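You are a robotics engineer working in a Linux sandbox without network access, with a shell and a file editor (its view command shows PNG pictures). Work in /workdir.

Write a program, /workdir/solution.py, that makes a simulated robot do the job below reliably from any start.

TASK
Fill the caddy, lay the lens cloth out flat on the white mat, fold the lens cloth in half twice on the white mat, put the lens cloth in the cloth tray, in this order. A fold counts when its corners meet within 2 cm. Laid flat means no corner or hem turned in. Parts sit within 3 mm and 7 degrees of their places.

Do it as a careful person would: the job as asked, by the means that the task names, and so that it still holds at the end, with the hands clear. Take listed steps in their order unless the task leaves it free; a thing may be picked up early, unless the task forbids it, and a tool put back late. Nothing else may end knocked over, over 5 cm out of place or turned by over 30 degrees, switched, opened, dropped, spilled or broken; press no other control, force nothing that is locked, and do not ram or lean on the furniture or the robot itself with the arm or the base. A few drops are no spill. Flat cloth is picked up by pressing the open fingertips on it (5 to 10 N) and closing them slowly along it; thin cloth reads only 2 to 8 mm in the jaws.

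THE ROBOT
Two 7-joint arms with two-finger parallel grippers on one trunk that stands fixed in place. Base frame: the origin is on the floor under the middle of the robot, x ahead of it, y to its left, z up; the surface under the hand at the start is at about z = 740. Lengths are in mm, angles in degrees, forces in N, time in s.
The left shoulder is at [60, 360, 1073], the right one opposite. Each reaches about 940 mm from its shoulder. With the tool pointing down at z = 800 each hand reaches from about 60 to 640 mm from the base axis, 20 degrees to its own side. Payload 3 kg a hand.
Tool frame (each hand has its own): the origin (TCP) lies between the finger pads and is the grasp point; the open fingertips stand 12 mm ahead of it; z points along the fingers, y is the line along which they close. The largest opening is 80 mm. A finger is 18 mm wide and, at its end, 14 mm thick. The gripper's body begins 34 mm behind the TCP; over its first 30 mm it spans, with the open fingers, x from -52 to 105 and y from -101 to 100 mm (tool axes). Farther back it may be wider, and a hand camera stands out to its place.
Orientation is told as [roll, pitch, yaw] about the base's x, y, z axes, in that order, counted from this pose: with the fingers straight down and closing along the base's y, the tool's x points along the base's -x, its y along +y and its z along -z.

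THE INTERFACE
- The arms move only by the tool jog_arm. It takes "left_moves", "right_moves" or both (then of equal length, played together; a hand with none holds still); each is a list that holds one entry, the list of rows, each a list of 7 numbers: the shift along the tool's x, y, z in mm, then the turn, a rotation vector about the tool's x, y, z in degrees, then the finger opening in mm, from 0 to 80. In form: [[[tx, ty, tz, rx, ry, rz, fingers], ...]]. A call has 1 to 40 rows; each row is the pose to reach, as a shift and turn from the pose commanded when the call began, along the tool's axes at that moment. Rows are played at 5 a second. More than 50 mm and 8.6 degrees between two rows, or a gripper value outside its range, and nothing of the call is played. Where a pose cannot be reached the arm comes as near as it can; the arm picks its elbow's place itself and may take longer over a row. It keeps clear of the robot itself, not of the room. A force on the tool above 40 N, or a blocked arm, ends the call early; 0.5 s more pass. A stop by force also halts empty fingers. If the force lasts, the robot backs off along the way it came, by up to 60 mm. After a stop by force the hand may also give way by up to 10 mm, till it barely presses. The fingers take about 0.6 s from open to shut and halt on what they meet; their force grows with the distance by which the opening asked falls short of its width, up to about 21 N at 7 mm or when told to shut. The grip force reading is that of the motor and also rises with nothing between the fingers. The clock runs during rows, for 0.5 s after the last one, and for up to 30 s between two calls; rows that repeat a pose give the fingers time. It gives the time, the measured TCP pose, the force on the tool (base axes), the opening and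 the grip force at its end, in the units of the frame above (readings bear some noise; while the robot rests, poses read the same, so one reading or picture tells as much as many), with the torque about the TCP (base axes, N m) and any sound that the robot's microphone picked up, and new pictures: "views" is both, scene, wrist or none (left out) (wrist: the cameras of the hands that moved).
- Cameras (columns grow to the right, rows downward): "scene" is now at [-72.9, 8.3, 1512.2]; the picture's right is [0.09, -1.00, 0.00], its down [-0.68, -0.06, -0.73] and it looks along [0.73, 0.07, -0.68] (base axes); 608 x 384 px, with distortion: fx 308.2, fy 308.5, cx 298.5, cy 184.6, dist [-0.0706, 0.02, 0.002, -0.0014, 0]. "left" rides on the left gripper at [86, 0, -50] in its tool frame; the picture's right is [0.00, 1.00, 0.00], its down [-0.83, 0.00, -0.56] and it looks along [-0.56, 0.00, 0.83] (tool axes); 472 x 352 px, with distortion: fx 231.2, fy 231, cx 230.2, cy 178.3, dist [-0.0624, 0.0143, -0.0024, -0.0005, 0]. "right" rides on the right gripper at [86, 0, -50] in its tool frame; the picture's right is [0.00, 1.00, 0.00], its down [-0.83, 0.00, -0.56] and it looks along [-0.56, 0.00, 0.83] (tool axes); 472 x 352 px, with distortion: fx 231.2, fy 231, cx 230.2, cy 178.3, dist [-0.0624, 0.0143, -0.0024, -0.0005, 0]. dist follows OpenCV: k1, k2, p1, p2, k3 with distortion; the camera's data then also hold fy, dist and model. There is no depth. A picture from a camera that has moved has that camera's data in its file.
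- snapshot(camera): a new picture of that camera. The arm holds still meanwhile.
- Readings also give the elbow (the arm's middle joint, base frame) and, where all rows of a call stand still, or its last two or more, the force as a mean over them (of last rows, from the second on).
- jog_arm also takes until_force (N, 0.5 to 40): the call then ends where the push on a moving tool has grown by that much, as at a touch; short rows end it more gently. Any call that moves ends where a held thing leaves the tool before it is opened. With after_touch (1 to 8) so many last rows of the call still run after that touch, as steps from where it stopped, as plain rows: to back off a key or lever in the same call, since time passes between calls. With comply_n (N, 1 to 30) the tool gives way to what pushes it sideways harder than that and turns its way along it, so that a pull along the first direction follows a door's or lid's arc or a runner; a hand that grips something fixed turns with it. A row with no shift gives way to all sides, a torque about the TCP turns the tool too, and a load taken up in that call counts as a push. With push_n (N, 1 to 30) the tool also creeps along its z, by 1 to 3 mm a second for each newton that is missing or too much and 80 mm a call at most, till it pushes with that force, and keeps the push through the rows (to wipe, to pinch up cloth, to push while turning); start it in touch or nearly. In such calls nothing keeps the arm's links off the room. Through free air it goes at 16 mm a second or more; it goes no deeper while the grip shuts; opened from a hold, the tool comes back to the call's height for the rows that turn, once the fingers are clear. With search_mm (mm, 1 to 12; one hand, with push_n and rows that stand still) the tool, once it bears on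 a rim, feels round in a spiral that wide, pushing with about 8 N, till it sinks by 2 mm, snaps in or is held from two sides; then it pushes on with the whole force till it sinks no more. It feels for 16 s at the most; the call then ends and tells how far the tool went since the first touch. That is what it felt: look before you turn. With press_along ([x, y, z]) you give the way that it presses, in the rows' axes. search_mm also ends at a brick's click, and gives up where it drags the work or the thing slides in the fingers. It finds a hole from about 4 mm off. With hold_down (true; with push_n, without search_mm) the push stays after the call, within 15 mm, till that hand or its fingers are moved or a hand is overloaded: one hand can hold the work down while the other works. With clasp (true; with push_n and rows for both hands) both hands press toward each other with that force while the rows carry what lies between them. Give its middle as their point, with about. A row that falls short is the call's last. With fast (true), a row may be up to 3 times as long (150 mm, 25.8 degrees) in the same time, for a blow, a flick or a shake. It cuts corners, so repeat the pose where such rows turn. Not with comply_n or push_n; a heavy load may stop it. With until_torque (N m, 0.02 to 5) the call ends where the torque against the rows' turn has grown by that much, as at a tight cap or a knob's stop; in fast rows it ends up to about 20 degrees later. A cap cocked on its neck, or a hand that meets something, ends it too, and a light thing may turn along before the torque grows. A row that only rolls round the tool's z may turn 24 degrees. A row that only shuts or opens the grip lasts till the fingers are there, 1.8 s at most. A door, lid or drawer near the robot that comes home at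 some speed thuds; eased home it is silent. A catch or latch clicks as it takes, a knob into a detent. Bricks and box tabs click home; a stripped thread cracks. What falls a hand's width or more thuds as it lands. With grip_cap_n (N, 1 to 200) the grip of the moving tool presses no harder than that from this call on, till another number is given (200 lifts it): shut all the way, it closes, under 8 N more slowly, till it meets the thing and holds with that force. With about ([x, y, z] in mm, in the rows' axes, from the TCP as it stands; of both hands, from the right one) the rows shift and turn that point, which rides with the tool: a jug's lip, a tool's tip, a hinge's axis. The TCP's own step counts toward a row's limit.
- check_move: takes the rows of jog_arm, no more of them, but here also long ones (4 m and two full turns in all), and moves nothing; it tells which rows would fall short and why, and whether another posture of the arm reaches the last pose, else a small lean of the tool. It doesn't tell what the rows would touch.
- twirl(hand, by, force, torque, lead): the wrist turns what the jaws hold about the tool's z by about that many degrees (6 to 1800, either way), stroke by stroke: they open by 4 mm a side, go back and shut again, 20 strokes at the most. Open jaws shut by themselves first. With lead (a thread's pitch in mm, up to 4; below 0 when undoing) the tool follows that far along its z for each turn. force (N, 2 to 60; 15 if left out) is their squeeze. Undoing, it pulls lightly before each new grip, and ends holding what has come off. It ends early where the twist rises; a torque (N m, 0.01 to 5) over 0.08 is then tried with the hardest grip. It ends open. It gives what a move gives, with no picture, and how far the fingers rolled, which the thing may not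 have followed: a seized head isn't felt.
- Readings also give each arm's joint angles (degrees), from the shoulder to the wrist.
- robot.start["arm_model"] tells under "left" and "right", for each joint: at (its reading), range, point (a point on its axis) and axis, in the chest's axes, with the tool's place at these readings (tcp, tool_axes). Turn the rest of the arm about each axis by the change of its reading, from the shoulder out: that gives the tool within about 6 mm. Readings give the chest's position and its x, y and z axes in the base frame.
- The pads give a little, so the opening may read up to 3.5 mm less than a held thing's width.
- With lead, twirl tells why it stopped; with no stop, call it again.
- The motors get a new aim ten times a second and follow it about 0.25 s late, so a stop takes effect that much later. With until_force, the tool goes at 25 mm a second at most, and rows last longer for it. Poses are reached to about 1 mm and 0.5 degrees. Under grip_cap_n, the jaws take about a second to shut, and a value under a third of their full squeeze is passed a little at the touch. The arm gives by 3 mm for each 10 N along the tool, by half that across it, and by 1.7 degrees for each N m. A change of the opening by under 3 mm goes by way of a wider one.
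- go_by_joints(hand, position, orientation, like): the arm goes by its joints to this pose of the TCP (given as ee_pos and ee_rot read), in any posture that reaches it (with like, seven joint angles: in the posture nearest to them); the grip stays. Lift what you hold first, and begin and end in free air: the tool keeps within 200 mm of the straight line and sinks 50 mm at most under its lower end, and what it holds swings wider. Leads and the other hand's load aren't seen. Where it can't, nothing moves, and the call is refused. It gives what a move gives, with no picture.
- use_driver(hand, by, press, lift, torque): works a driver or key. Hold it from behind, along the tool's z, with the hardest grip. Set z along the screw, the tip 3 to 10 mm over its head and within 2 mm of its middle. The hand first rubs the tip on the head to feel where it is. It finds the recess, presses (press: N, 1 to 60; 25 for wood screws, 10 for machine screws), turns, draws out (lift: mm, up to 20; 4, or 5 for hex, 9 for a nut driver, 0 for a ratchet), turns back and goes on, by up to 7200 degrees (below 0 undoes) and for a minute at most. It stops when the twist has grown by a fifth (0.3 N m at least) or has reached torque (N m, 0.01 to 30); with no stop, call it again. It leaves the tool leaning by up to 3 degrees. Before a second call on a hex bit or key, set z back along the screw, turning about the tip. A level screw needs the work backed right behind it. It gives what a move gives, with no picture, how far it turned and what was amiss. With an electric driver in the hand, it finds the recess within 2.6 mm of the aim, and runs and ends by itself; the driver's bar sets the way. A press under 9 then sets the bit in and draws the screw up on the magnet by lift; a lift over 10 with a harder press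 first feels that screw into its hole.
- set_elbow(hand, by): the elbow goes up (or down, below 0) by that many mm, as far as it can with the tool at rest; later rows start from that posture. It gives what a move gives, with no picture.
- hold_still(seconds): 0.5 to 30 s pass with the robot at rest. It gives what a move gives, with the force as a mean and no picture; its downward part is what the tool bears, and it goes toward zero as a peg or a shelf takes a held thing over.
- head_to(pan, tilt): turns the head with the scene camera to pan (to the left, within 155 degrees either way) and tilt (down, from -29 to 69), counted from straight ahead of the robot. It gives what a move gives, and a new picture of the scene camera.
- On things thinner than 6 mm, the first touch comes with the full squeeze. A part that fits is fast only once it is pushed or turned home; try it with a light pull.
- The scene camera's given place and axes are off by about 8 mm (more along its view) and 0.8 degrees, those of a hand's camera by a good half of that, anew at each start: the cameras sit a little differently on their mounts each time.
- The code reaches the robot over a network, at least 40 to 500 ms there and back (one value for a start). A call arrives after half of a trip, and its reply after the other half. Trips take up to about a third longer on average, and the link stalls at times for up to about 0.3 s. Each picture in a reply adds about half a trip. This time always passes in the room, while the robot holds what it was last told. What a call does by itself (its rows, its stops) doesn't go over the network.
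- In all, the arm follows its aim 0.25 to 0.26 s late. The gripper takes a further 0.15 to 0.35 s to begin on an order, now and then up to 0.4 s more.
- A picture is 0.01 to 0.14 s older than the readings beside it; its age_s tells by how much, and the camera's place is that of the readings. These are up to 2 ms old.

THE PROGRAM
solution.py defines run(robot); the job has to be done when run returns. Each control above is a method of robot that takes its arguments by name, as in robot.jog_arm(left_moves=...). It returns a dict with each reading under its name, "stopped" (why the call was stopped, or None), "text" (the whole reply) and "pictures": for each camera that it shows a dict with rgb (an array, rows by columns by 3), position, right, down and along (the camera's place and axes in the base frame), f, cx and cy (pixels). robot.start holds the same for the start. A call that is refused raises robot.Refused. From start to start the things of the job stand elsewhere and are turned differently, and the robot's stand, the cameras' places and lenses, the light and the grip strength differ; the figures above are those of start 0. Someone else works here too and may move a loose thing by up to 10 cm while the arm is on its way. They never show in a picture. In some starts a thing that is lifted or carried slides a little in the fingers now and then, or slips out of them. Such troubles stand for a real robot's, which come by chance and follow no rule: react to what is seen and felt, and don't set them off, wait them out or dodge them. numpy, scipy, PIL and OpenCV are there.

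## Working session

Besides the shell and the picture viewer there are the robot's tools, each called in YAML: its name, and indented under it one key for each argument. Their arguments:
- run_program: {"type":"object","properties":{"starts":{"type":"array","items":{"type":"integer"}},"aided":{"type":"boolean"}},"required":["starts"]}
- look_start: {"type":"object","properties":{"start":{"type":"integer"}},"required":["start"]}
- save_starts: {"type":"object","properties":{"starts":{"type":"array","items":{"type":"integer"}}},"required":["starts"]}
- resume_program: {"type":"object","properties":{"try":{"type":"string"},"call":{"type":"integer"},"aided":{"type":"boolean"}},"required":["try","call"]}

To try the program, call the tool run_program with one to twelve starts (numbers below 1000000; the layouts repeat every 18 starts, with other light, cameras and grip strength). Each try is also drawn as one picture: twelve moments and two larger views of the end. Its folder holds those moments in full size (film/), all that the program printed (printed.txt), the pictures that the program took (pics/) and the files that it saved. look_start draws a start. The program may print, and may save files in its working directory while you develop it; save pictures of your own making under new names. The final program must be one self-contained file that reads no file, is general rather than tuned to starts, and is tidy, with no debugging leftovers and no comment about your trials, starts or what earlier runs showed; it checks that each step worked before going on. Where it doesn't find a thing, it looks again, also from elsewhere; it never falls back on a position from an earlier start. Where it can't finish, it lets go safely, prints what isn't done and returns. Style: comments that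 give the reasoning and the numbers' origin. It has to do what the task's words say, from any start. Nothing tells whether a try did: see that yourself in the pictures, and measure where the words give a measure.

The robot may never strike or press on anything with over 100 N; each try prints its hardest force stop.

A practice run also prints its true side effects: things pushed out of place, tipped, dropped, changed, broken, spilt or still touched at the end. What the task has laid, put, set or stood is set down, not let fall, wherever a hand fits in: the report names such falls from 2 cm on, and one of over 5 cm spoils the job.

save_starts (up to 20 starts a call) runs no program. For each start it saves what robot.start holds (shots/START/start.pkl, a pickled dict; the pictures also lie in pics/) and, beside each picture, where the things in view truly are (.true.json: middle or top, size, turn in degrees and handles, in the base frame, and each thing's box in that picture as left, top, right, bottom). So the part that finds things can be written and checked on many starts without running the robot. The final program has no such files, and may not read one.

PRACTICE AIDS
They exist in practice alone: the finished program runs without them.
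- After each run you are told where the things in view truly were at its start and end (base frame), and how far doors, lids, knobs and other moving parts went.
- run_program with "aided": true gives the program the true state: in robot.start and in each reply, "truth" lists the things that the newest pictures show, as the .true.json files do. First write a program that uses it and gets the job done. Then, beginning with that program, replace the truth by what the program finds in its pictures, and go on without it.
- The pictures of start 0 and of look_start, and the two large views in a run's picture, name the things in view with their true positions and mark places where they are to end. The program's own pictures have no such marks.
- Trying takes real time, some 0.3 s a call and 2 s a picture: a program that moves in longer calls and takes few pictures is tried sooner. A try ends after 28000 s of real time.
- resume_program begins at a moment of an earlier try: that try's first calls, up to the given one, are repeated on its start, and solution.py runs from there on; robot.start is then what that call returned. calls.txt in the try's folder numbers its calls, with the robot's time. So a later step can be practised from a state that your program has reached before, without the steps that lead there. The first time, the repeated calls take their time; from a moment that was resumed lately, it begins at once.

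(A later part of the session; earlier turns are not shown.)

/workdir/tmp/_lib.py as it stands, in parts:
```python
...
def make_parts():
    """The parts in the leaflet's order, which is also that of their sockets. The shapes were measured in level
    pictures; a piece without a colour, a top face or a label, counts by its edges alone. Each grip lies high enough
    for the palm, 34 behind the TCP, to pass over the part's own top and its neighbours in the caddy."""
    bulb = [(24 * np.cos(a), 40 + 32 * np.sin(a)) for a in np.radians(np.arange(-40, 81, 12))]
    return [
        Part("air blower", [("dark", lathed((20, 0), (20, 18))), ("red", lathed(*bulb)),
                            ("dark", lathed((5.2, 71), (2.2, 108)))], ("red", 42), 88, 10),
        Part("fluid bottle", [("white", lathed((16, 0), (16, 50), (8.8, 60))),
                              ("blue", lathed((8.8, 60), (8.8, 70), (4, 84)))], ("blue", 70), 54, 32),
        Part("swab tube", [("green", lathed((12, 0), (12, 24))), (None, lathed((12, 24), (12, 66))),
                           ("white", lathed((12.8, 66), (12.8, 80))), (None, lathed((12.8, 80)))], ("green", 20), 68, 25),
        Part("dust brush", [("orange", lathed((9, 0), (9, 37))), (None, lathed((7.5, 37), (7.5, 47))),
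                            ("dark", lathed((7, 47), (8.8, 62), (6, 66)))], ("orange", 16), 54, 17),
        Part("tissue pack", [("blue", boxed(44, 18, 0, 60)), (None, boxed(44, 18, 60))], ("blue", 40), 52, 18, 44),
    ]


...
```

```bash
cd /workdir; for r in 021_start1 022_start8; do echo == $r; grep -v "plan\|refit" runs/$r/log.txt | sed 's/  */ /g; s/, /,/g; s/tissue pack/pack/; s/swab tube/swab/' | cut -c1-150 | head -48; done
```

```text
== 021_start1
 confirm shot 6 0 True (1.88,1.05)
 confirm shot 6 1 True (1.69,0.85)
 confirm shot 6 2 True (1.81,1.02)
 confirm shot 6 3 True (1.67,1.14)
 confirm shot 6 4 False (0.81,0.47)
 caddy [807.2,115.8] -0.60 0.08 [np.True_,np.True_,np.True_,np.True_,False]
 seek pack [0,1,2,3,4,5] 2.26 [648.8,244.0,770.0] [0.0,0.0,1.0] true ([639.0,244.0,762.0],90)
 seek pack [7] 1.12 [816.5,-283.5,772.0] [0.0,0.0,1.0] true ([639.0,244.0,762.0],90)
[188s c14] approach(pack,<function Filling.transfer.<locals>.<lambda> at 0x7f5ca9f03c) -> False
 seek pack [8] 1.73 [638.6,244.6,762.0] [-0.7,0.7,0.0] true ([639.0,244.0,762.0],90)
 seek pack [9,10] 1.75 [639.0,245.0,762.0] [-0.7,0.7,0.0] true ([639.0,244.0,762.0],90)
[200s c20] search(pack) -> None
[210s c24] free_spot(pack,<function Filling.stand_up.<locals>.poses_at at 0x7f5c944e1e) -> [649.3,-159.1,788.0,-166.4,67.1,16.2]
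[230s c30] stand_up(pack) -> None
 MOVED shot 12 pack [639. 244. 762.] -> [ 637. -160. 772.] tilt 0
 seek pack [12] 2.06 [636.2,-159.4,772.0] [0.0,0.0,1.0] true ([637.0,-160.0,772.0],0)
 seek pack [13,14] 2.13 [637.6,-159.1,772.0] [0.0,0.0,1.0] true ([637.0,-160.0,772.0],0)
[244s c37] search(pack) -> None
[256s c44] approach(pack,<function Filling.transfer.<locals>.<lambda> at 0x7f5c944e1e) -> True
 grip shot 17 pack est [7.8,-0.1,20.7] true ([7.1,-0.2,20.9],1) w 17.3
[256s c45] route(pack,[636.5,-159.8,794.0,14.5,19.4,5.0],[806.2,20.8,800.0,-0.6,20.0,-0.2]) -> ([636.5,-159.8,833.6,14.5,19.4,5.0],[806.2,20.8,833.6,-
 update shot 18 pack moved (48.99,1.37) est [14.8,-0.0,36.5] true ([7.3,-0.6,21.0],1) w 17.3
 insert 4 True ((0.08,[806.6,115.8],[-0.7,-0.7],-1.38))
 confirm shot 19 4 False (1.03,1.08)
 seek pack [20] 1.84 [835.2,20.3,762.0] [1.0,-0.0,0.0] true ([820.0,20.0,785.0],40)
 seek pack [21,22] 1.30 [831.2,193.4,762.0] [-0.7,-0.7,-0.0] true ([820.0,20.0,785.0],40)
[282s c58] search(pack) -> None
 seek pack [23] 0.00 0.0 0.0 true ([820.0,20.0,785.0],40)
[288s c60] stand_up(pack) -> None
 seek pack [24] 1.43 [831.4,1.5,762.0] [0.9,-0.4,-0.0] true ([820.0,20.0,785.0],40)
 seek pack [25,26] 1.23 [829.1,192.3,762.0] [-0.7,-0.7,-0.0] true ([820.0,20.0,785.0],40)
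 seek pack [27] 1.84 [852.6,8.5,762.0] [1.0,-0.1,0.0] true ([820.0,20.0,785.0],40)
 seek pack [28,29] 0.00 0.0 0.0 true ([820.0,20.0,785.0],40)
 seek pack [30] 1.84 [845.9,20.7,762.0] [-1.0,0.0,-0.0] true ([820.0,20.0,785.0],40)
 seek pack [31,32] 1.28 [829.8,194.1,762.0] [-0.7,-0.7,-0.0] true ([820.0,20.0,785.0],40)
[329s c78] search(pack) -> None
 seek pack [33] 0.00 0.0 0.0 true ([820.0,20.0,785.0],40)
[334s c80] stand_up(pack) -> None
 seek pack [34] 1.39 [832.0,1.8,762.0] [0.9,-0.4,-0.0] true ([820.0,20.0,785.0],40)
 seek pack [35,36] 1.10 [827.3,183.6,770.0] [0.0,0.0,1.0] true ([820.0,20.0,785.0],40)
 seek pack [37] 1.85 [851.1,8.6,762.0] [1.0,-0.1,0.0] true ([820.0,20.0,785.0],40)
 seek pack [38,39] 1.13 [825.4,183.8,770.0] [0.0,0.0,1.0] true ([820.0,20.0,785.0],40)
 seek pack [40] 1.81 [845.4,20.7,762.0] [-1.0,0.0,-0.0] true ([820.0,20.0,785.0],40)
 seek pack [41,42] 1.27 [829.7,193.8,762.0] [-0.7,-0.7,-0.0] true ([820.0,20.0,785.0],40)
[376s c98] search(pack) -> None
 seek pack [43] 0.00 0.0 0.0 true ([820.0,20.0,785.0],40)
[381s c100] stand_up(pack) -> None
 seek pack [44] 1.38 [831.7,1.7,762.0] [0.9,-0.4,-0.0] true ([820.0,20.0,785.0],40)
== 022_start8
 confirm shot 6 0 True (1.91,1.07)
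 confirm shot 6 1 True (1.78,0.91)
 confirm shot 6 2 False (0.46,0.47)
 confirm shot 6 3 False (0.74,0.75)
 confirm shot 6 4 False (0.84,0.64)
 caddy [808.3,415.3] 0.60 0.13 [np.True_,np.True_,False,False,False]
 seek swab [0,1,2,3,4,5] 1.11 [858.7,333.6,780.0] [0.0,0.0,1.0] true ([880.0,355.0,753.0],89)
 seek dust brush [0,1,2,3,4,5] 1.88 [746.8,308.3,773.0] [0.0,0.0,1.0] true ([746.0,309.0,773.0],0)
 seek pack [0,1,2,3,4,5] 2.00 [613.8,348.2,770.0] [0.0,0.0,1.0] true ([614.0,349.0,770.0],0)
 seek swab [7] 0.00 0.0 0.0 true ([880.0,355.0,753.0],89)
[340s c14] approach(swab,<function Filling.transfer.<locals>.<lambda> at 0x7ff0e58d7c) -> False
 seek swab [8] 1.82 [879.6,354.9,752.8] [0.7,0.7,0.0] true ([880.0,355.0,753.0],89)
 seek swab [9,10] 1.80 [879.8,354.9,752.8] [0.7,0.7,0.0] true ([880.0,355.0,753.0],89)
[350s c20] search(swab) -> None
[360s c24] !! jog_arm stopped: stopped in row 8 (left hand): the force on the tool passed its limit at 40 N (the readings are from after the stop); th
[361s c25] !! jog_arm stopped: stopped in row 3 (left hand): the force on the tool passed its limit at 42 N (the readings are from after the stop); th
[364s c27] free_spot(swab,<function Filling.stand_up.<locals>.poses_at at 0x7ff0cfea22) -> [649.3,79.8,758.0,19.6,-12.9,5.5]
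[377s c32] stand_up(swab) -> None
 MOVED shot 12 swab [880. 355. 753.] -> [652. 83. 754.] tilt 89
 seek swab [12] 1.21 [663.0,87.1,754.8] [0.9,0.3,0.0] true ([652.0,83.0,754.0],89)
 MOVED shot 13 leaflet [1045. 179. 873.] -> [1053. 180. 873.] tilt 0
 seek swab [13,14] 1.57 [652.2,82.9,754.8] [-0.9,-0.3,0.0] true ([652.0,83.0,754.0],89)
[387s c38] search(swab) -> None
[397s c44] free_spot(swab,<function Filling.stand_up.<locals>.poses_at at 0x7ff0cfea22) -> [649.3,139.8,788.0,-195.5,66.5,-18.4]
[415s c51] stand_up(swab) -> None
 MOVED shot 16 swab [652. 83. 754.] -> [653. 140. 782.] tilt 0
 seek swab [16] 1.60 [653.2,139.1,782.0] [0.0,0.0,1.0] true ([653.0,140.0,782.0],0)
 seek swab [17,18] 1.43 [653.2,139.7,782.0] [0.0,0.0,1.0] true ([653.0,140.0,782.0],0)
[431s c58] search(swab) -> None
 seek swab [19] 1.22 [652.9,140.0,782.0] [0.0,0.0,1.0] true ([653.0,140.0,782.0],0)
[434s c60] approach(swab,<function Filling.transfer.<locals>.<lambda> at 0x7ff0cfc97c) -> False
 seek swab [20] 1.57 [652.9,139.5,782.0] [0.0,0.0,1.0] true ([653.0,140.0,782.0],0)
 seek swab [21,22] 1.45 [653.3,139.6,782.0] [0.0,0.0,1.0] true ([653.0,140.0,782.0],0)
[445s c66] search(swab) -> None
 seek swab [23] 1.19 [653.2,140.2,782.0] [0.0,0.0,1.0] true ([653.0,140.0,782.0],0)
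[449s c68] approach(swab,<function Filling.transfer.<locals>.<lambda> at 0x7ff0cfea22) -> False
 seek swab [24] 1.52 [652.9,139.4,782.0] [0.0,0.0,1.0] true ([653.0,140.0,782.0],0)
 seek swab [25,26] 1.43 [653.6,139.6,782.0] [0.0,0.0,1.0] true ([653.0,140.0,782.0],0)
[460s c74] search(swab) -> None
 seek swab [27] 1.20 [653.2,140.1,782.0] [0.0,0.0,1.0] true ([653.0,140.0,782.0],0)
[463s c76] approach(swab,<function Filling.transfer.<locals>.<lambda> at 0x7ff0e58d7c) -> False
 seek swab [28] 1.57 [653.2,139.4,782.0] [0.0,0.0,1.0] true ([653.0,140.0,782.0],0)
 seek swab [29,30] 1.44 [653.4,139.6,782.0] [0.0,0.0,1.0] true ([653.0,140.0,782.0],0)
[474s c82] search(swab) -> None
 seek swab [31] 1.22 [653.4,140.1,782.0] [0.0,0.0,1.0] true ([653.0,140.0,782.0],0)
[478s c84] approach(swab,<function Filling.transfer.<locals>.<lambda> at 0x7ff0cfea22) -> False
 seek swab [32] 1.53 [653.4,139.4,782.0] [0.0,0.0,1.0] true ([653.0,140.0,782.0],0)
 seek swab [33,34] 1.43 [653.5,139.6,782.0] [0.0,0.0,1.0] true ([653.0,140.0,782.0],0)
```

```bash
cd /workdir; wc -l src/*.py dev/*.py; cat src/00_head.py src/10_arms.py
```

```text
   42 src/00_head.py
  189 src/10_arms.py
  164 src/20_view.py
  127 src/30_mat.py
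  264 src/40_parts.py
   64 src/50_bench.py
  439 src/60_caddy.py
   16 dev/dbg.py
   30 dev/e1.py
   28 dev/e2.py
   54 dev/e3.py
   10 dev/e4.py
   71 dev/explib.py
   17 dev/load.py
   39 dev/log.py
   15 dev/mont.py
   32 dev/shots.py
   16 dev/t_cal.py
   21 dev/t_cal2.py
   23 dev/t_col.py
   28 dev/t_geo.py
   33 dev/t_geo2.py
   28 dev/t_lie.py
   30 dev/t_parts.py
   21 dev/t_plan.py
   27 dev/t_slip.py
   14 dev/t_sw.py
   12 dev/tab.py
 1854 total
"""Fill the lens-cleaning caddy, lay the lens cloth flat on the mat, fold it twice and put it in its tray.

Lengths are in mm, angles in degrees, forces in N, places in the base frame.
"""
import itertools

import cv2
import numpy as np
from scipy import ndimage
from scipy.optimize import least_squares, minimize
from scipy.spatial.distance import cdist
from scipy.spatial.transform import Rotation


class Trouble(Exception):
    """A step that cannot be finished."""


def unit(v):
    v = np.asarray(v, float)
    return v / max(np.linalg.norm(v), 1e-9)


def heading(degrees):
    return np.array([np.cos(np.radians(degrees)), np.sin(np.radians(degrees))])


def azimuth(v):
    return float(np.degrees(np.arctan2(v[1], v[0])))


def wrap(degrees, period=360.0):
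    return (degrees + period / 2) % period - period / 2


def left_of(v):
    return np.array([-v[1], v[0]])


def dist(a, b):
    return float(np.linalg.norm(np.asarray(a, float) - np.asarray(b, float)))


# ---------------------------------------------------------------------------------------------- arms
#
# A pose is [x, y, z, yaw, lean_x, lean_y]: the tool points down, is turned by yaw about the vertical, and its
# fingers then swing toward the lean vector by that vector's length. The hand camera looks toward the azimuth
# "yaw" and the fingers close across it. Yaw is never wrapped, so straight lines between poses wind the wrist
# in a known way.

HANDS = ("left", "right")
SIDE = {"left": 1.0, "right": -1.0}
OTHER = {"left": "right", "right": "left"}
SHOULDER = {h: np.array([60.0, 360.0 * SIDE[h], 1073.0]) for h in HANDS}
DOWN = np.diag([-1.0, 1.0, -1.0])
TIP = 12.0              # the fingertips stand this far ahead of the TCP
# Sections of a finger from its tip back: tool z, half its width, and how far its inner and outer faces lie outside
# the pad's plane. The tip's figures are the task's, the flare behind the pad was read from the hand cameras.
FINGER = ((12.0, 9.0, 0.0, 14.0), (-9.0, 9.0, 0.0, 16.0), (-34.0, 11.0, 6.0, 30.0))
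PALM = ((-52.0, 105.0), (-101.0, 101.0), (-200.0, -34.0))      # the task's figures, taken on up to the wrist
# From the arm model: shoulder to wrist centre at full stretch, and the wrist centre's offsets from the TCP.
STRETCH, WRIST_BACK, WRIST_ASIDE = 719.0, 207.0, 88.0
# The last joint turns from -209 to 119, so yaw may differ this much from the arm's own azimuth (left arm;
# the right one is its mirror image). 20 degrees are kept in hand, since the elbow's place shifts the limit.
YAW_RANGE = (-189.0, 99.0)


def pose(xy, z, yaw=0.0, lean=(0.0, 0.0)):
    return np.array([xy[0], xy[1], z, yaw, lean[0], lean[1]], float)


def shifted(p, x=0.0, y=0.0, z=0.0):
    return p + [x, y, z, 0, 0, 0]


def at_height(p, z):
    return shifted(p, z=z - p[2])


def swing(lean):
    return Rotation.from_rotvec([lean[1], -lean[0], 0.0], degrees=True).as_matrix()


def axes(p):
    """The tool's x, y and z as columns."""
    c, s = heading(p[3])
    return swing(p[4:]) @ np.array([[c, -s, 0], [s, c, 0], [0, 0, 1]]) @ DOWN


def pose_of(position, rotation, near_yaw):
    z = rotation[:, 2]
    lean = unit(z[:2]) * np.degrees(np.arccos(np.clip(-z[2], -1, 1)))
    yaw = azimuth((swing(lean).T @ rotation @ DOWN)[:, 0])
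    return np.array([*position, near_yaw + wrap(yaw - near_yaw), *lean])


def tipped(p, pivot, toward, degrees):
    """The pose turned about a pivot, so that what stood upright leans that way."""
    turn = swing(-degrees * np.asarray(toward))
    return pose_of(pivot + turn @ (p[:3] - pivot), turn @ axes(p), p[3])


def outward(hand, xy):
    return unit(np.asarray(xy[:2]) - SHOULDER[hand][:2])


def spare_reach(hand, p):
    """How much farther the arm could stretch at this pose; below 0 it falls short."""
    z = axes(p)[:, 2]
    to_shoulder = SHOULDER[hand] - (p[:3] - WRIST_BACK * z)
    along = to_shoulder @ z
    return STRETCH - np.hypot(along, np.linalg.norm(to_shoulder - along * z) - WRIST_ASIDE)


def yaw_room(hand, p):
    """Degrees left before the wrist's stop."""
    turn = SIDE[hand] * (p[3] - azimuth(outward(hand, p)))
    return min(turn - YAW_RANGE[0], YAW_RANGE[1] - turn)


def within_reach(hand, p, spare=15.0, most=70.0):
    """The pose, leaned outward just as far as the reach needs."""
    q = p.copy()
    while spare_reach(hand, q) < spare and np.linalg.norm(q[4:]) < most:
        q[4:] += outward(hand, q)
    return q


def hand_gap(p, opening, points):
    """The least room between the hand and these points; below 0 they would touch."""
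    q = (points - p[:3]) @ axes(p)
    heights, half, inner, outer = np.array(FINGER[::-1]).T
    x, y, z = abs(q[:, 0]), abs(q[:, 1]) - opening / 2, q[:, 2]
    fingers = [x - np.interp(z, heights, half), np.interp(z, heights, inner) - y, y - np.interp(z, heights, outer),
               z - TIP]
    low, high = np.array(PALM).T
    return float(min(np.max(fingers, 0).min(), np.maximum(low - q, q - high).max(1).min()))


def palm_height(p):
    """The height of the palm's lowest corner."""
    return p[2] + (np.array(list(itertools.product(*PALM))) @ axes(p)[2]).min()


class Arms:
    """Moves the hands through poses and keeps the newest readings."""

    def __init__(self, robot):
        self.robot = robot
        self.reply = robot.start
        self.aim = {h: np.zeros(6) for h in HANDS}
        self.opening = {h: float(np.clip(robot.start[h + "_gripper_width"], 0, 80)) for h in HANDS}
        for hand in HANDS:
            self.aim[hand] = self.measured(hand)

    def measured(self, hand):
        rotation = Rotation.from_euler("xyz", self.reply[hand + "_ee_rot"], degrees=True).as_matrix() @ DOWN
        return pose_of(self.reply[hand + "_ee_pos"], rotation, self.aim[hand][3])

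    def width(self, hand):
        return self.reply[hand + "_gripper_width"]

    def force(self, hand):
        return np.array(self.reply[hand + "_force"], float)

    def move(self, ways, step=45.0, turn=8.0, rest=0, **options):
        """ways: for each hand a list of poses, or of (pose, opening); both lists are played in step.

        step and turn are the most that a row may shift and turn, rest the number of rows that stand still at
        the end. Tells whether the way was played to its end.
        """
        rows = {h: [(self.aim[h], self.opening[h])] for h in ways}
        for leg in zip(*ways.values()):
            goals = {h: w if isinstance(w, tuple) else (w, rows[h][-1][1]) for h, w in zip(ways, leg)}
            gaps = {h: goals[h][0] - rows[h][-1][0] for h in ways}
            count = max(max(np.linalg.norm(d[:3]) / step, (abs(d[3]) + np.linalg.norm(d[4:])) / turn, 1)
                        for d in gaps.values())
            count = int(np.ceil(count - 1e-6))
            for h in ways:
                start = rows[h][-1][0]
                rows[h] += [(start + gaps[h] * (i + 1) / count, goals[h][1]) for i in range(count)]
        return self.play({h: r[1:] + r[-1:] * rest for h, r in rows.items()}, **options)

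    def play(self, rows, **options):
        """Plays (pose, opening) rows, in as many calls as it takes."""
        while any(rows.values()):
            moves = {h: self._relative(h, r[:40]) for h, r in rows.items()}
            count = min(len(m) for m in moves.values())
            self.reply = self.robot.jog_arm(**{h + "_moves": [m[:count]] for h, m in moves.items()}, **options)
            for h in rows:
                goal, self.opening[h] = rows[h][count - 1]
                self.aim[h] = goal.copy()
                # After a stop, a push or a pose out of reach the robot aims at where the tool has got to.
                astray = dist(self.measured(h)[:3], goal[:3]) > 12
                if self.reply["stopped"] or "push_n" in options or astray:
                    self.aim[h] = self.measured(h)
            if self.reply["stopped"]:
                return False
            rows = {h: r[count:] for h, r in rows.items()}
        return True

    def _relative(self, hand, rows):
        """Rows in the tool's axes, as far as a rotation vector tells them without doubt (under a half turn)."""
        start, base, out = self.aim[hand], axes(self.aim[hand]), []
        for p, opening in rows:
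            turn = Rotation.from_matrix(base.T @ axes(p)).as_rotvec(degrees=True)
            if np.linalg.norm(turn) > 165:
                break
            out.append([float(v) for v in (*(base.T @ (p[:3] - start[:3])), *turn, np.clip(opening, 0, 80))])
        return out

    def go(self, hand, *way, **options):
        return self.move({hand: list(way)}, **options)

    def trim(self, hand, goal):
        """Takes out what is left between the resting tool and the goal."""
        for _ in range(2):
            now = self.measured(hand)
            if dist(now[:3], goal[:3]) < 0.4 and dist(now[3:], goal[3:]) < 0.4:
                break
            self.aim[hand] = now
            self.go(hand, goal, rest=2)
        self.aim[hand] = goal.copy()

    def grip(self, openings, rows=3, **options):
        """Sets the fingers of one hand or of both, with the tool standing still."""
        return self.play({h: [(self.aim[h], w)] * rows for h, w in openings.items()}, **options)

    def wait(self, seconds):
        self.reply = self.robot.hold_still(seconds=seconds)
```

```bash
cd /workdir; cat src/20_view.py src/30_mat.py src/50_bench.py
```

```text
# ------------------------------------------------------------------------------------------- pictures

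TABLE = 740.0           # the task's figure for the work surface
MAT_TOP = TABLE + 2.0
HAND_CAMERA = np.array([86.0, 0.0, -50.0])      # the task's figures, in the tool's axes

# Hue, its tolerance, least and most saturation, least and most brightness, with the mat as white. The hues were
# read from pictures of the things; they stay within 3 degrees under all lights.
COLOURS = {
    "red": (3, 12, 0.45, 1, 0.15, 9), "orange": (29, 8, 0.55, 1, 0.2, 9), "yellow": (47, 9, 0.42, 1, 0.16, 9),
    "green": (136, 20, 0.27, 1, 0.14, 0.7), "blue": (218, 12, 0.42, 1, 0.22, 9), "dark": (0, 180, 0, 1, 0.01, 0.3),
    "white": (0, 180, 0, 0.14, 0.4, 9), "grey": (0, 180, 0, 0.11, 0.2, 9), "table": (138, 40, 0.12, 0.4, 0.2, 9),
}


def is_colour(rgb, name):
    hsv = cv2.cvtColor(np.ascontiguousarray(rgb, np.float32).reshape(-1, 1, 3), cv2.COLOR_RGB2HSV)
    hue, saturation, brightness = np.moveaxis(hsv.reshape(np.shape(rgb)), -1, 0)
    middle, tolerance, pale, rich, dim, bright = COLOURS[name]
    return ((abs(wrap(hue - middle)) <= tolerance) & (pale <= saturation) & (saturation <= rich)
            & (dim <= brightness) & (brightness <= bright))


class View:
    """A picture with its camera. mounts[name] is that camera's true place on its mount: a shift and a turn
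    in the camera's own axes, found by calibrate(). whites[name] is how that camera shows the white mat."""

    def __init__(self, name, picture, mounts, whites, tool=None, opening=80.0):
        self.name, self.mounts, self.whites = name, mounts, whites
        self.tool, self.opening, self.masks = tool, opening, {}
        self.raw = np.asarray(picture["rgb"], np.float32)
        self.size = self.raw.shape[1::-1]
        self.given_place = np.array(picture["position"], float)
        # A hand camera's place is told with a standing error of up to 1 mm, which the resting tool's reading lacks.
        if tool is not None and dist(tool[:3] + axes(tool) @ HAND_CAMERA, self.given_place) < 2.5:
            self.given_place = tool[:3] + axes(tool) @ HAND_CAMERA
        given = np.array([picture["right"], picture["down"], picture["along"]], float).T
        self.given_axes = Rotation.from_matrix(given).as_matrix()
        self.focal = np.array([picture["f"], picture.get("fy", picture["f"])], float)
        self.centre = np.array([picture["cx"], picture["cy"]], float)
        self.lens = np.array(picture.get("dist", np.zeros(5)), float)

    @property
    def place(self):
        return self.given_place + self.given_axes @ self.mounts[self.name][:3]

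    @property
    def axes(self):
        return self.given_axes @ Rotation.from_rotvec(self.mounts[self.name][3:], degrees=True).as_matrix()

    @property
    def rgb(self):
        """Colours with the mat's white as 1, which takes out the camera's cast and brightness."""
        return self.raw / self.whites[self.name]

    def mask(self, colour):
        """1 where the picture has that colour. "clear" is where the hand's own fingers hide nothing."""
        if colour not in self.masks:
            found = self._clear() if colour == "clear" else is_colour(self.rgb, colour)
            self.masks[colour] = found.astype(np.float32)
        return self.masks[colour]

    def _clear(self):
        clear = np.zeros(self.raw.shape[:2], np.uint8)
        clear[2:-2, 2:-2] = 1
        for sign, (near, far) in itertools.product((-1, 1), zip(FINGER, FINGER[1:])) if self.tool is not None else ():
            block = [(x, sign * (self.opening / 2 + y), z) for z, half, inner, outer in (near, far)
                     for x in (-half - 1, half + 1) for y in (inner - 1, outer + 1)]
            corners = self.pixels(self.tool[:3] + np.array(block) @ axes(self.tool).T)
            cv2.fillConvexPoly(clear, cv2.convexHull(np.round(corners[corners[:, 0] > -999]).astype(np.int32)), 0)
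        return clear

    def pixels(self, points):
        """Where points show; those behind the camera or far outside its field go to (-1000, -1000)."""
        q = (np.asarray(points, float) - self.place) @ self.axes
        x, y = (q[..., i] / np.maximum(q[..., 2], 1e-3) for i in (0, 1))
        r2 = x * x + y * y
        seen = (q[..., 2] > 1) & (r2 < 3.0)
        x, y, r2 = x * seen, y * seen, r2 * seen
        k1, k2, p1, p2, k3 = self.lens
        gain = 1 + r2 * (k1 + r2 * (k2 + r2 * k3))
        bent = np.stack([x * gain + 2 * p1 * x * y + p2 * (r2 + 2 * x * x),
                         y * gain + 2 * p2 * x * y + p1 * (r2 + 2 * y * y)], -1)
        return np.where(seen[..., None], bent * self.focal + self.centre, -1000.0)

    def rays(self, pixels):
        pixels = np.asarray(pixels, float)
        flat = cv2.undistortPointsIter(((pixels - self.centre) / self.focal).reshape(-1, 1, 2), np.eye(3), self.lens,
                                       None, None, (cv2.TERM_CRITERIA_COUNT, 20, 0)).reshape(-1, 2)
        return (np.c_[flat, np.ones(len(flat))] @ self.axes.T).reshape(pixels.shape[:-1] + (3,))

    def on_plane(self, pixels, z):
        rays = self.rays(pixels)
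        return self.place + rays * ((z - self.place[2]) / rays[..., 2:])

    def inside(self, pixels, margin=1.0):
        return np.all((pixels >= margin) & (pixels <= np.array(self.size) - 1 - margin), -1)


def sample(image, pixels):
    """Values of an image between its pixels; 0 outside it."""
    flat = np.asarray(pixels, np.float32).reshape(-1, 2)
    width = 1000        # OpenCV takes maps of under 32767 rows and columns
    padded = np.zeros(((len(flat) // width + 1) * width, 2), np.float32)
    padded[:len(flat)] = flat
    out = cv2.remap(np.asarray(image, np.float32), padded.reshape(-1, width, 2), None, cv2.INTER_LINEAR)
    return out.reshape((-1,) + image.shape[2:])[:len(flat)].reshape(np.shape(pixels)[:-1] + image.shape[2:])


def lifted(xy, z):
    xy = np.asarray(xy, float)
    return np.concatenate([xy, np.broadcast_to(z, xy.shape[:-1])[..., None]], -1)


class Grid:
    """A map of the table: rows along x, columns along y."""

    def __init__(self, low, high, cell):
        self.low, self.cell = np.array(low, float), cell
        self.xy = np.stack(np.meshgrid(np.arange(low[0], high[0], cell), np.arange(low[1], high[1], cell),
                                       indexing="ij"), -1)

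    def place(self, row_column):
        return self.low + np.asarray(row_column, float) * self.cell

    def value(self, image, xy):
        return sample(image, ((np.asarray(xy) - self.low) / self.cell)[..., ::-1])

    def of(self, view, image, z=MAT_TOP):
        return sample(image, view.pixels(lifted(self.xy, z)))

    def share(self, views, colour, z=MAT_TOP):
        """In what share of the pictures that show a place it has that colour; 0 where none shows it."""
        hits, shown = 0.0, 0.0
        for view in views:
            pixels = view.pixels(lifted(self.xy, z))
            hits += sample(view.mask(colour) * view.mask("clear"), pixels)
            shown += sample(view.mask("clear"), pixels)
        return hits / np.maximum(shown, 1)

    def mean_at(self, image, offsets):
        """For each place, the mean of the map at these offsets from it."""
        cells = np.round(np.asarray(offsets) / self.cell).astype(int)
        size = np.abs(cells).max()
        kernel = np.zeros((2 * size + 1,) * 2, np.float32)
        np.add.at(kernel, tuple((cells + size).T), 1 / len(cells))
        return cv2.filter2D(image.astype(np.float32), -1, kernel, borderType=cv2.BORDER_REPLICATE)

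    def peak(self, image):
        return float(image.max()), self.place(np.unravel_index(image.argmax(), image.shape))


def turned(points, degrees):
    """Points, flat or in space, turned about the vertical."""
    points = np.array(points, float)
    points[..., :2] = points[..., :2] @ np.array([heading(degrees), heading(degrees + 90)])
    return points


def spread(*spans):
    """All combinations of the steps; each span is (most, step) and runs from -most to most."""
    return np.array(list(itertools.product(*[np.arange(-most, most + step / 2, step) for most, step in spans])))


# ------------------------------------------------------------------ the mat, the cameras and the tray

MAT_SIDE = 340.0        # as measured in the hand cameras' pictures; calibrate() fits it anew


class Square:
    """A square on the table: its middle, the turn of its sides and their length."""

    def __init__(self, middle, turn, side):
        self.middle, self.turn, self.side = np.array(middle[:2], float), float(turn), float(side)

    def at(self, ahead, left):
        return self.middle + np.multiply.outer(ahead, heading(self.turn)) + np.multiply.outer(
            left, heading(self.turn + 90))

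    def local(self, xy):
        return (np.asarray(xy)[..., :2] - self.middle) @ np.array([heading(self.turn), heading(self.turn + 90)]).T

    def beyond(self, xy):
        """How far points lie outside the square; below 0 they are inside."""
        return np.abs(self.local(xy)).max(-1) - self.side / 2


def find_mat(view):
    """The bright square with green table all round it, roughly; None if the picture shows none."""
    grid = Grid((350, -900), (1150, 900), 5.0)
    colours = grid.of(view, view.raw)
    # Red tells the mat from the table whatever the cast is: the table has under half of the mat's red.
    red = np.log(colours[..., 0] + 10)
    along = np.arange(-150, 151, 15)
    best = (0.25, None)
    for turn in range(-45, 45, 5):
        steps = []
        for out in heading(turn + 90 * np.arange(4)).T:
            edge = out * MAT_SIDE / 2 + np.outer(along, left_of(out))
            steps.append(grid.mean_at(red, edge - 14 * out) - grid.mean_at(red, edge + 14 * out))
        score, middle = grid.peak((np.min(steps, 0) + np.mean(steps, 0)) / 2 * (colours[..., 0] > 0))
        if score > best[0]:
            best = (score, Square(middle, turn, MAT_SIDE))
    return best[1]


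def mat_white(views, mat):
    """The colour of the bare mat: the bright half of what the pictures show of it."""
    spots = mat.at(*np.meshgrid(*[np.linspace(-140, 140, 15)] * 2)).reshape(-1, 2)
    colours = np.concatenate([sample(v.raw, v.pixels(lifted(spots, MAT_TOP))) for v in views])
    colours = colours[colours.min(1) > 0]
    return np.median(colours[colours.min(1) >= np.median(colours.min(1))], 0)


def mat_edge_points(view, mat, reach):
    """Where the picture goes from mat to table, sought within reach of the mat's supposed edges.
    Gives (side, pixel, mm per pixel, height of the edge) for each find."""
    found, rgb = [], view.rgb
    for side in range(4):
        out = heading(mat.turn + 90 * side)
        edge = mat.middle + out * mat.side / 2
        # Seen from outside, the mat's thin flank shows as part of it.
        z = MAT_TOP - 1.0 * ((view.place[:2] - edge) @ out > 0)
        for along in np.linspace(-0.47, 0.47, 32) * mat.side:
            spot = edge + along * left_of(out)
            ends = view.pixels(lifted([spot, spot + out], z))
            if not view.inside(ends, 2).all():
                continue
            scale = 1 / dist(*ends)
            # Four samples a pixel; the step from mat to table is spread over 2.5 pixels either way.
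            span, across = 10, np.arange(-reach - 3 * scale, reach + 3 * scale, scale / 4)
            pixels = view.pixels(lifted(spot + np.outer(across, out), z))
            colours = sample(rgb, pixels)
            fall = -np.gradient(ndimage.gaussian_filter1d(colours[:, 0], 2))
            peak = int(np.argmax(fall))
            if not view.inside(pixels).all() or not span <= peak < len(across) - span:
                continue
            inner, outer = colours[peak - span], colours[peak + span]
            if inner.min() > 0.65 and is_colour(outer, "table") and outer[0] < 0.7 * inner[0]:
                weights = np.maximum(fall[peak - span:peak + span + 1] - 0.2 * fall[peak], 0)
                found.append((side, weights @ pixels[peak - span:peak + span + 1] / weights.sum(), scale, z))
    return found


def calibrate(views, mat):
    """Fits the mat, the cameras and the tray' places on their mounts so that all pictures agree about the mat's edges.

    A hand camera's error turns with the hand while the mat stays, so pictures at different yaw tell them apart.
    Gives the mat and the typical misfit in pixels.
    """
    mounts, names = views[0].mounts, sorted({v.name for v in views})
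    # The task's figures for how far the cameras are off, as the prior.
    doubt = np.concatenate([[10, 10, 14, 0.8, 0.8, 0.8] if n == "scene" else [5, 5, 7, 0.5, 0.5, 0.5] for n in names])

    def apply(x):
        for i, name in enumerate(names):
            mounts[name] = x[4 + 6 * i:10 + 6 * i]
        return Square(x[:2], x[2], x[3])

    def misfit(x, finds):
        square, errors = apply(x), []
        for view, (sides, pixels, scales, heights) in finds:
            offsets = view.on_plane(pixels, heights[:, None])[:, :2] - square.middle
            errors.append((np.sum(offsets * heading(square.turn + 90 * sides).T, 1) - square.side / 2) / scales)
        return np.concatenate(errors + [0.3 * x[4:] / doubt, [0.1 * (x[3] - MAT_SIDE)]])

    x = np.concatenate([[*mat.middle, mat.turn, mat.side]] + [mounts[n] for n in names])
    for reach in (28, 10, 4):
        finds = [(v, mat_edge_points(v, apply(x), reach)) for v in views]
        finds = [(v, [np.array(column) for column in zip(*f)]) for v, f in finds if len(f) > 8]
        if len(finds) < len(views) - 1:
            return mat, np.inf
        fit = least_squares(misfit, x, args=(finds,), loss="soft_l1", f_scale=0.3, x_scale="jac", max_nfev=40)
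        x = fit.x
    return apply(x), float(np.median(np.abs(fit.fun)))


TRAY_SIDE, TRAY_FLOOR, TRAY_RIM = 190.0, TABLE + 4.0, TABLE + 20.0      # as measured in the pictures


def find_tray(views):
    """The blue square, to a few mm; None if the pictures show none."""
    grid = Grid((500, -800), (1150, 800), 4.0)
    blue = grid.share(views, "blue", TRAY_RIM - 6)
    edge = np.concatenate([turned(np.c_[np.ones(17), np.linspace(-0.8, 0.8, 17)], a) for a in range(0, 360, 90)])
    fits = [(*grid.peak(grid.mean_at(blue, turned(edge * (TRAY_SIDE / 2 - 6), a))
                        - grid.mean_at(blue, turned(edge * (TRAY_SIDE / 2 + 12), a))), a) for a in range(-45, 45, 2)]
    score, middle, turn = max(fits, key=lambda f: f[0])
    return Square(middle, turn, TRAY_SIDE) if score > 0.45 else None


# ------------------------------------------------------------------------------------------ the bench

class Bench:
    """What all steps share: the arms, the cameras, the mat and the tray."""

    def __init__(self, robot):
        self.robot, self.arms = robot, Arms(robot)
        self.mounts = {name: np.zeros(6) for name in (*HANDS, "scene")}
        self.whites = {name: np.full(3, 200.0) for name in self.mounts}
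        self.mat, self.tray, self.first_views = None, None, []

    def look(self, name):
        picture = self.robot.snapshot(camera=name)["pictures"][name]
        hand = (self.arms.measured(name), self.arms.width(name)) if name in HANDS else ()
        return View(name, picture, self.mounts, self.whites, *hand)

    def rest_pose(self, hand):
        """Beside the table's front corner, where the arm hides nothing from the head."""
        return pose((400, 650 * SIDE[hand]), 1050)

    def park(self, *hands):
        self.arms.move({h: [at_height(self.arms.aim[h], max(self.arms.aim[h][2], 950)), self.rest_pose(h)]
                        for h in hands})

    def ground(self, xy):
        return MAT_TOP if self.mat.beyond(xy) < 0 else TABLE

    def survey(self):
        """Finds the mat, and learns from it where the cameras truly sit and how they show white."""
        self.arms.move({h: [(self.rest_pose(h), 80)] for h in HANDS})
        for head in (None, (0, 43), (30, 43), (-30, 43)):
            if head:
                self.robot.head_to(pan=head[0], tilt=head[1])
            scene = self.look("scene")
            mat = find_mat(scene)
            if mat is None:
                continue
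            views = [scene] + self.mat_views(mat)
            for name in self.whites:
                self.whites[name] = mat_white([v for v in views if v.name == name], mat)
            # Good fits leave a tenth of a pixel.
            self.mat, misfit = calibrate(views, mat)
            self.tray = find_tray(views)
            if misfit < 0.4 and self.tray is not None:
                self.first_views = views
                return
            self.park(*HANDS)
        raise Trouble("the white mat and the tray were not found")

    def mat_views(self, mat):
        """Each hand looks at the mat from its side and from the front; the left, which needs the finest aim for
        the caddy, looks across it the other way too."""
        def over(hand, ahead, aside, z, yaw):
            return within_reach(hand, pose(mat.middle + [ahead, aside * SIDE[hand]], z, yaw * SIDE[hand]))

        views = []
        for place in ((-80, 190, 970, -90), (-140, 220, 1000, 0)):
            self.arms.move({h: [over(h, *place)] for h in HANDS}, rest=4)
            views += [self.look(h) for h in HANDS]
        across = over("left", -50, 40, 960, 75 + azimuth(outward("left", mat.middle)))
        self.arms.move({"left": [across], "right": [self.rest_pose("right")]}, rest=4)
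        return views + [self.look("left")]
```

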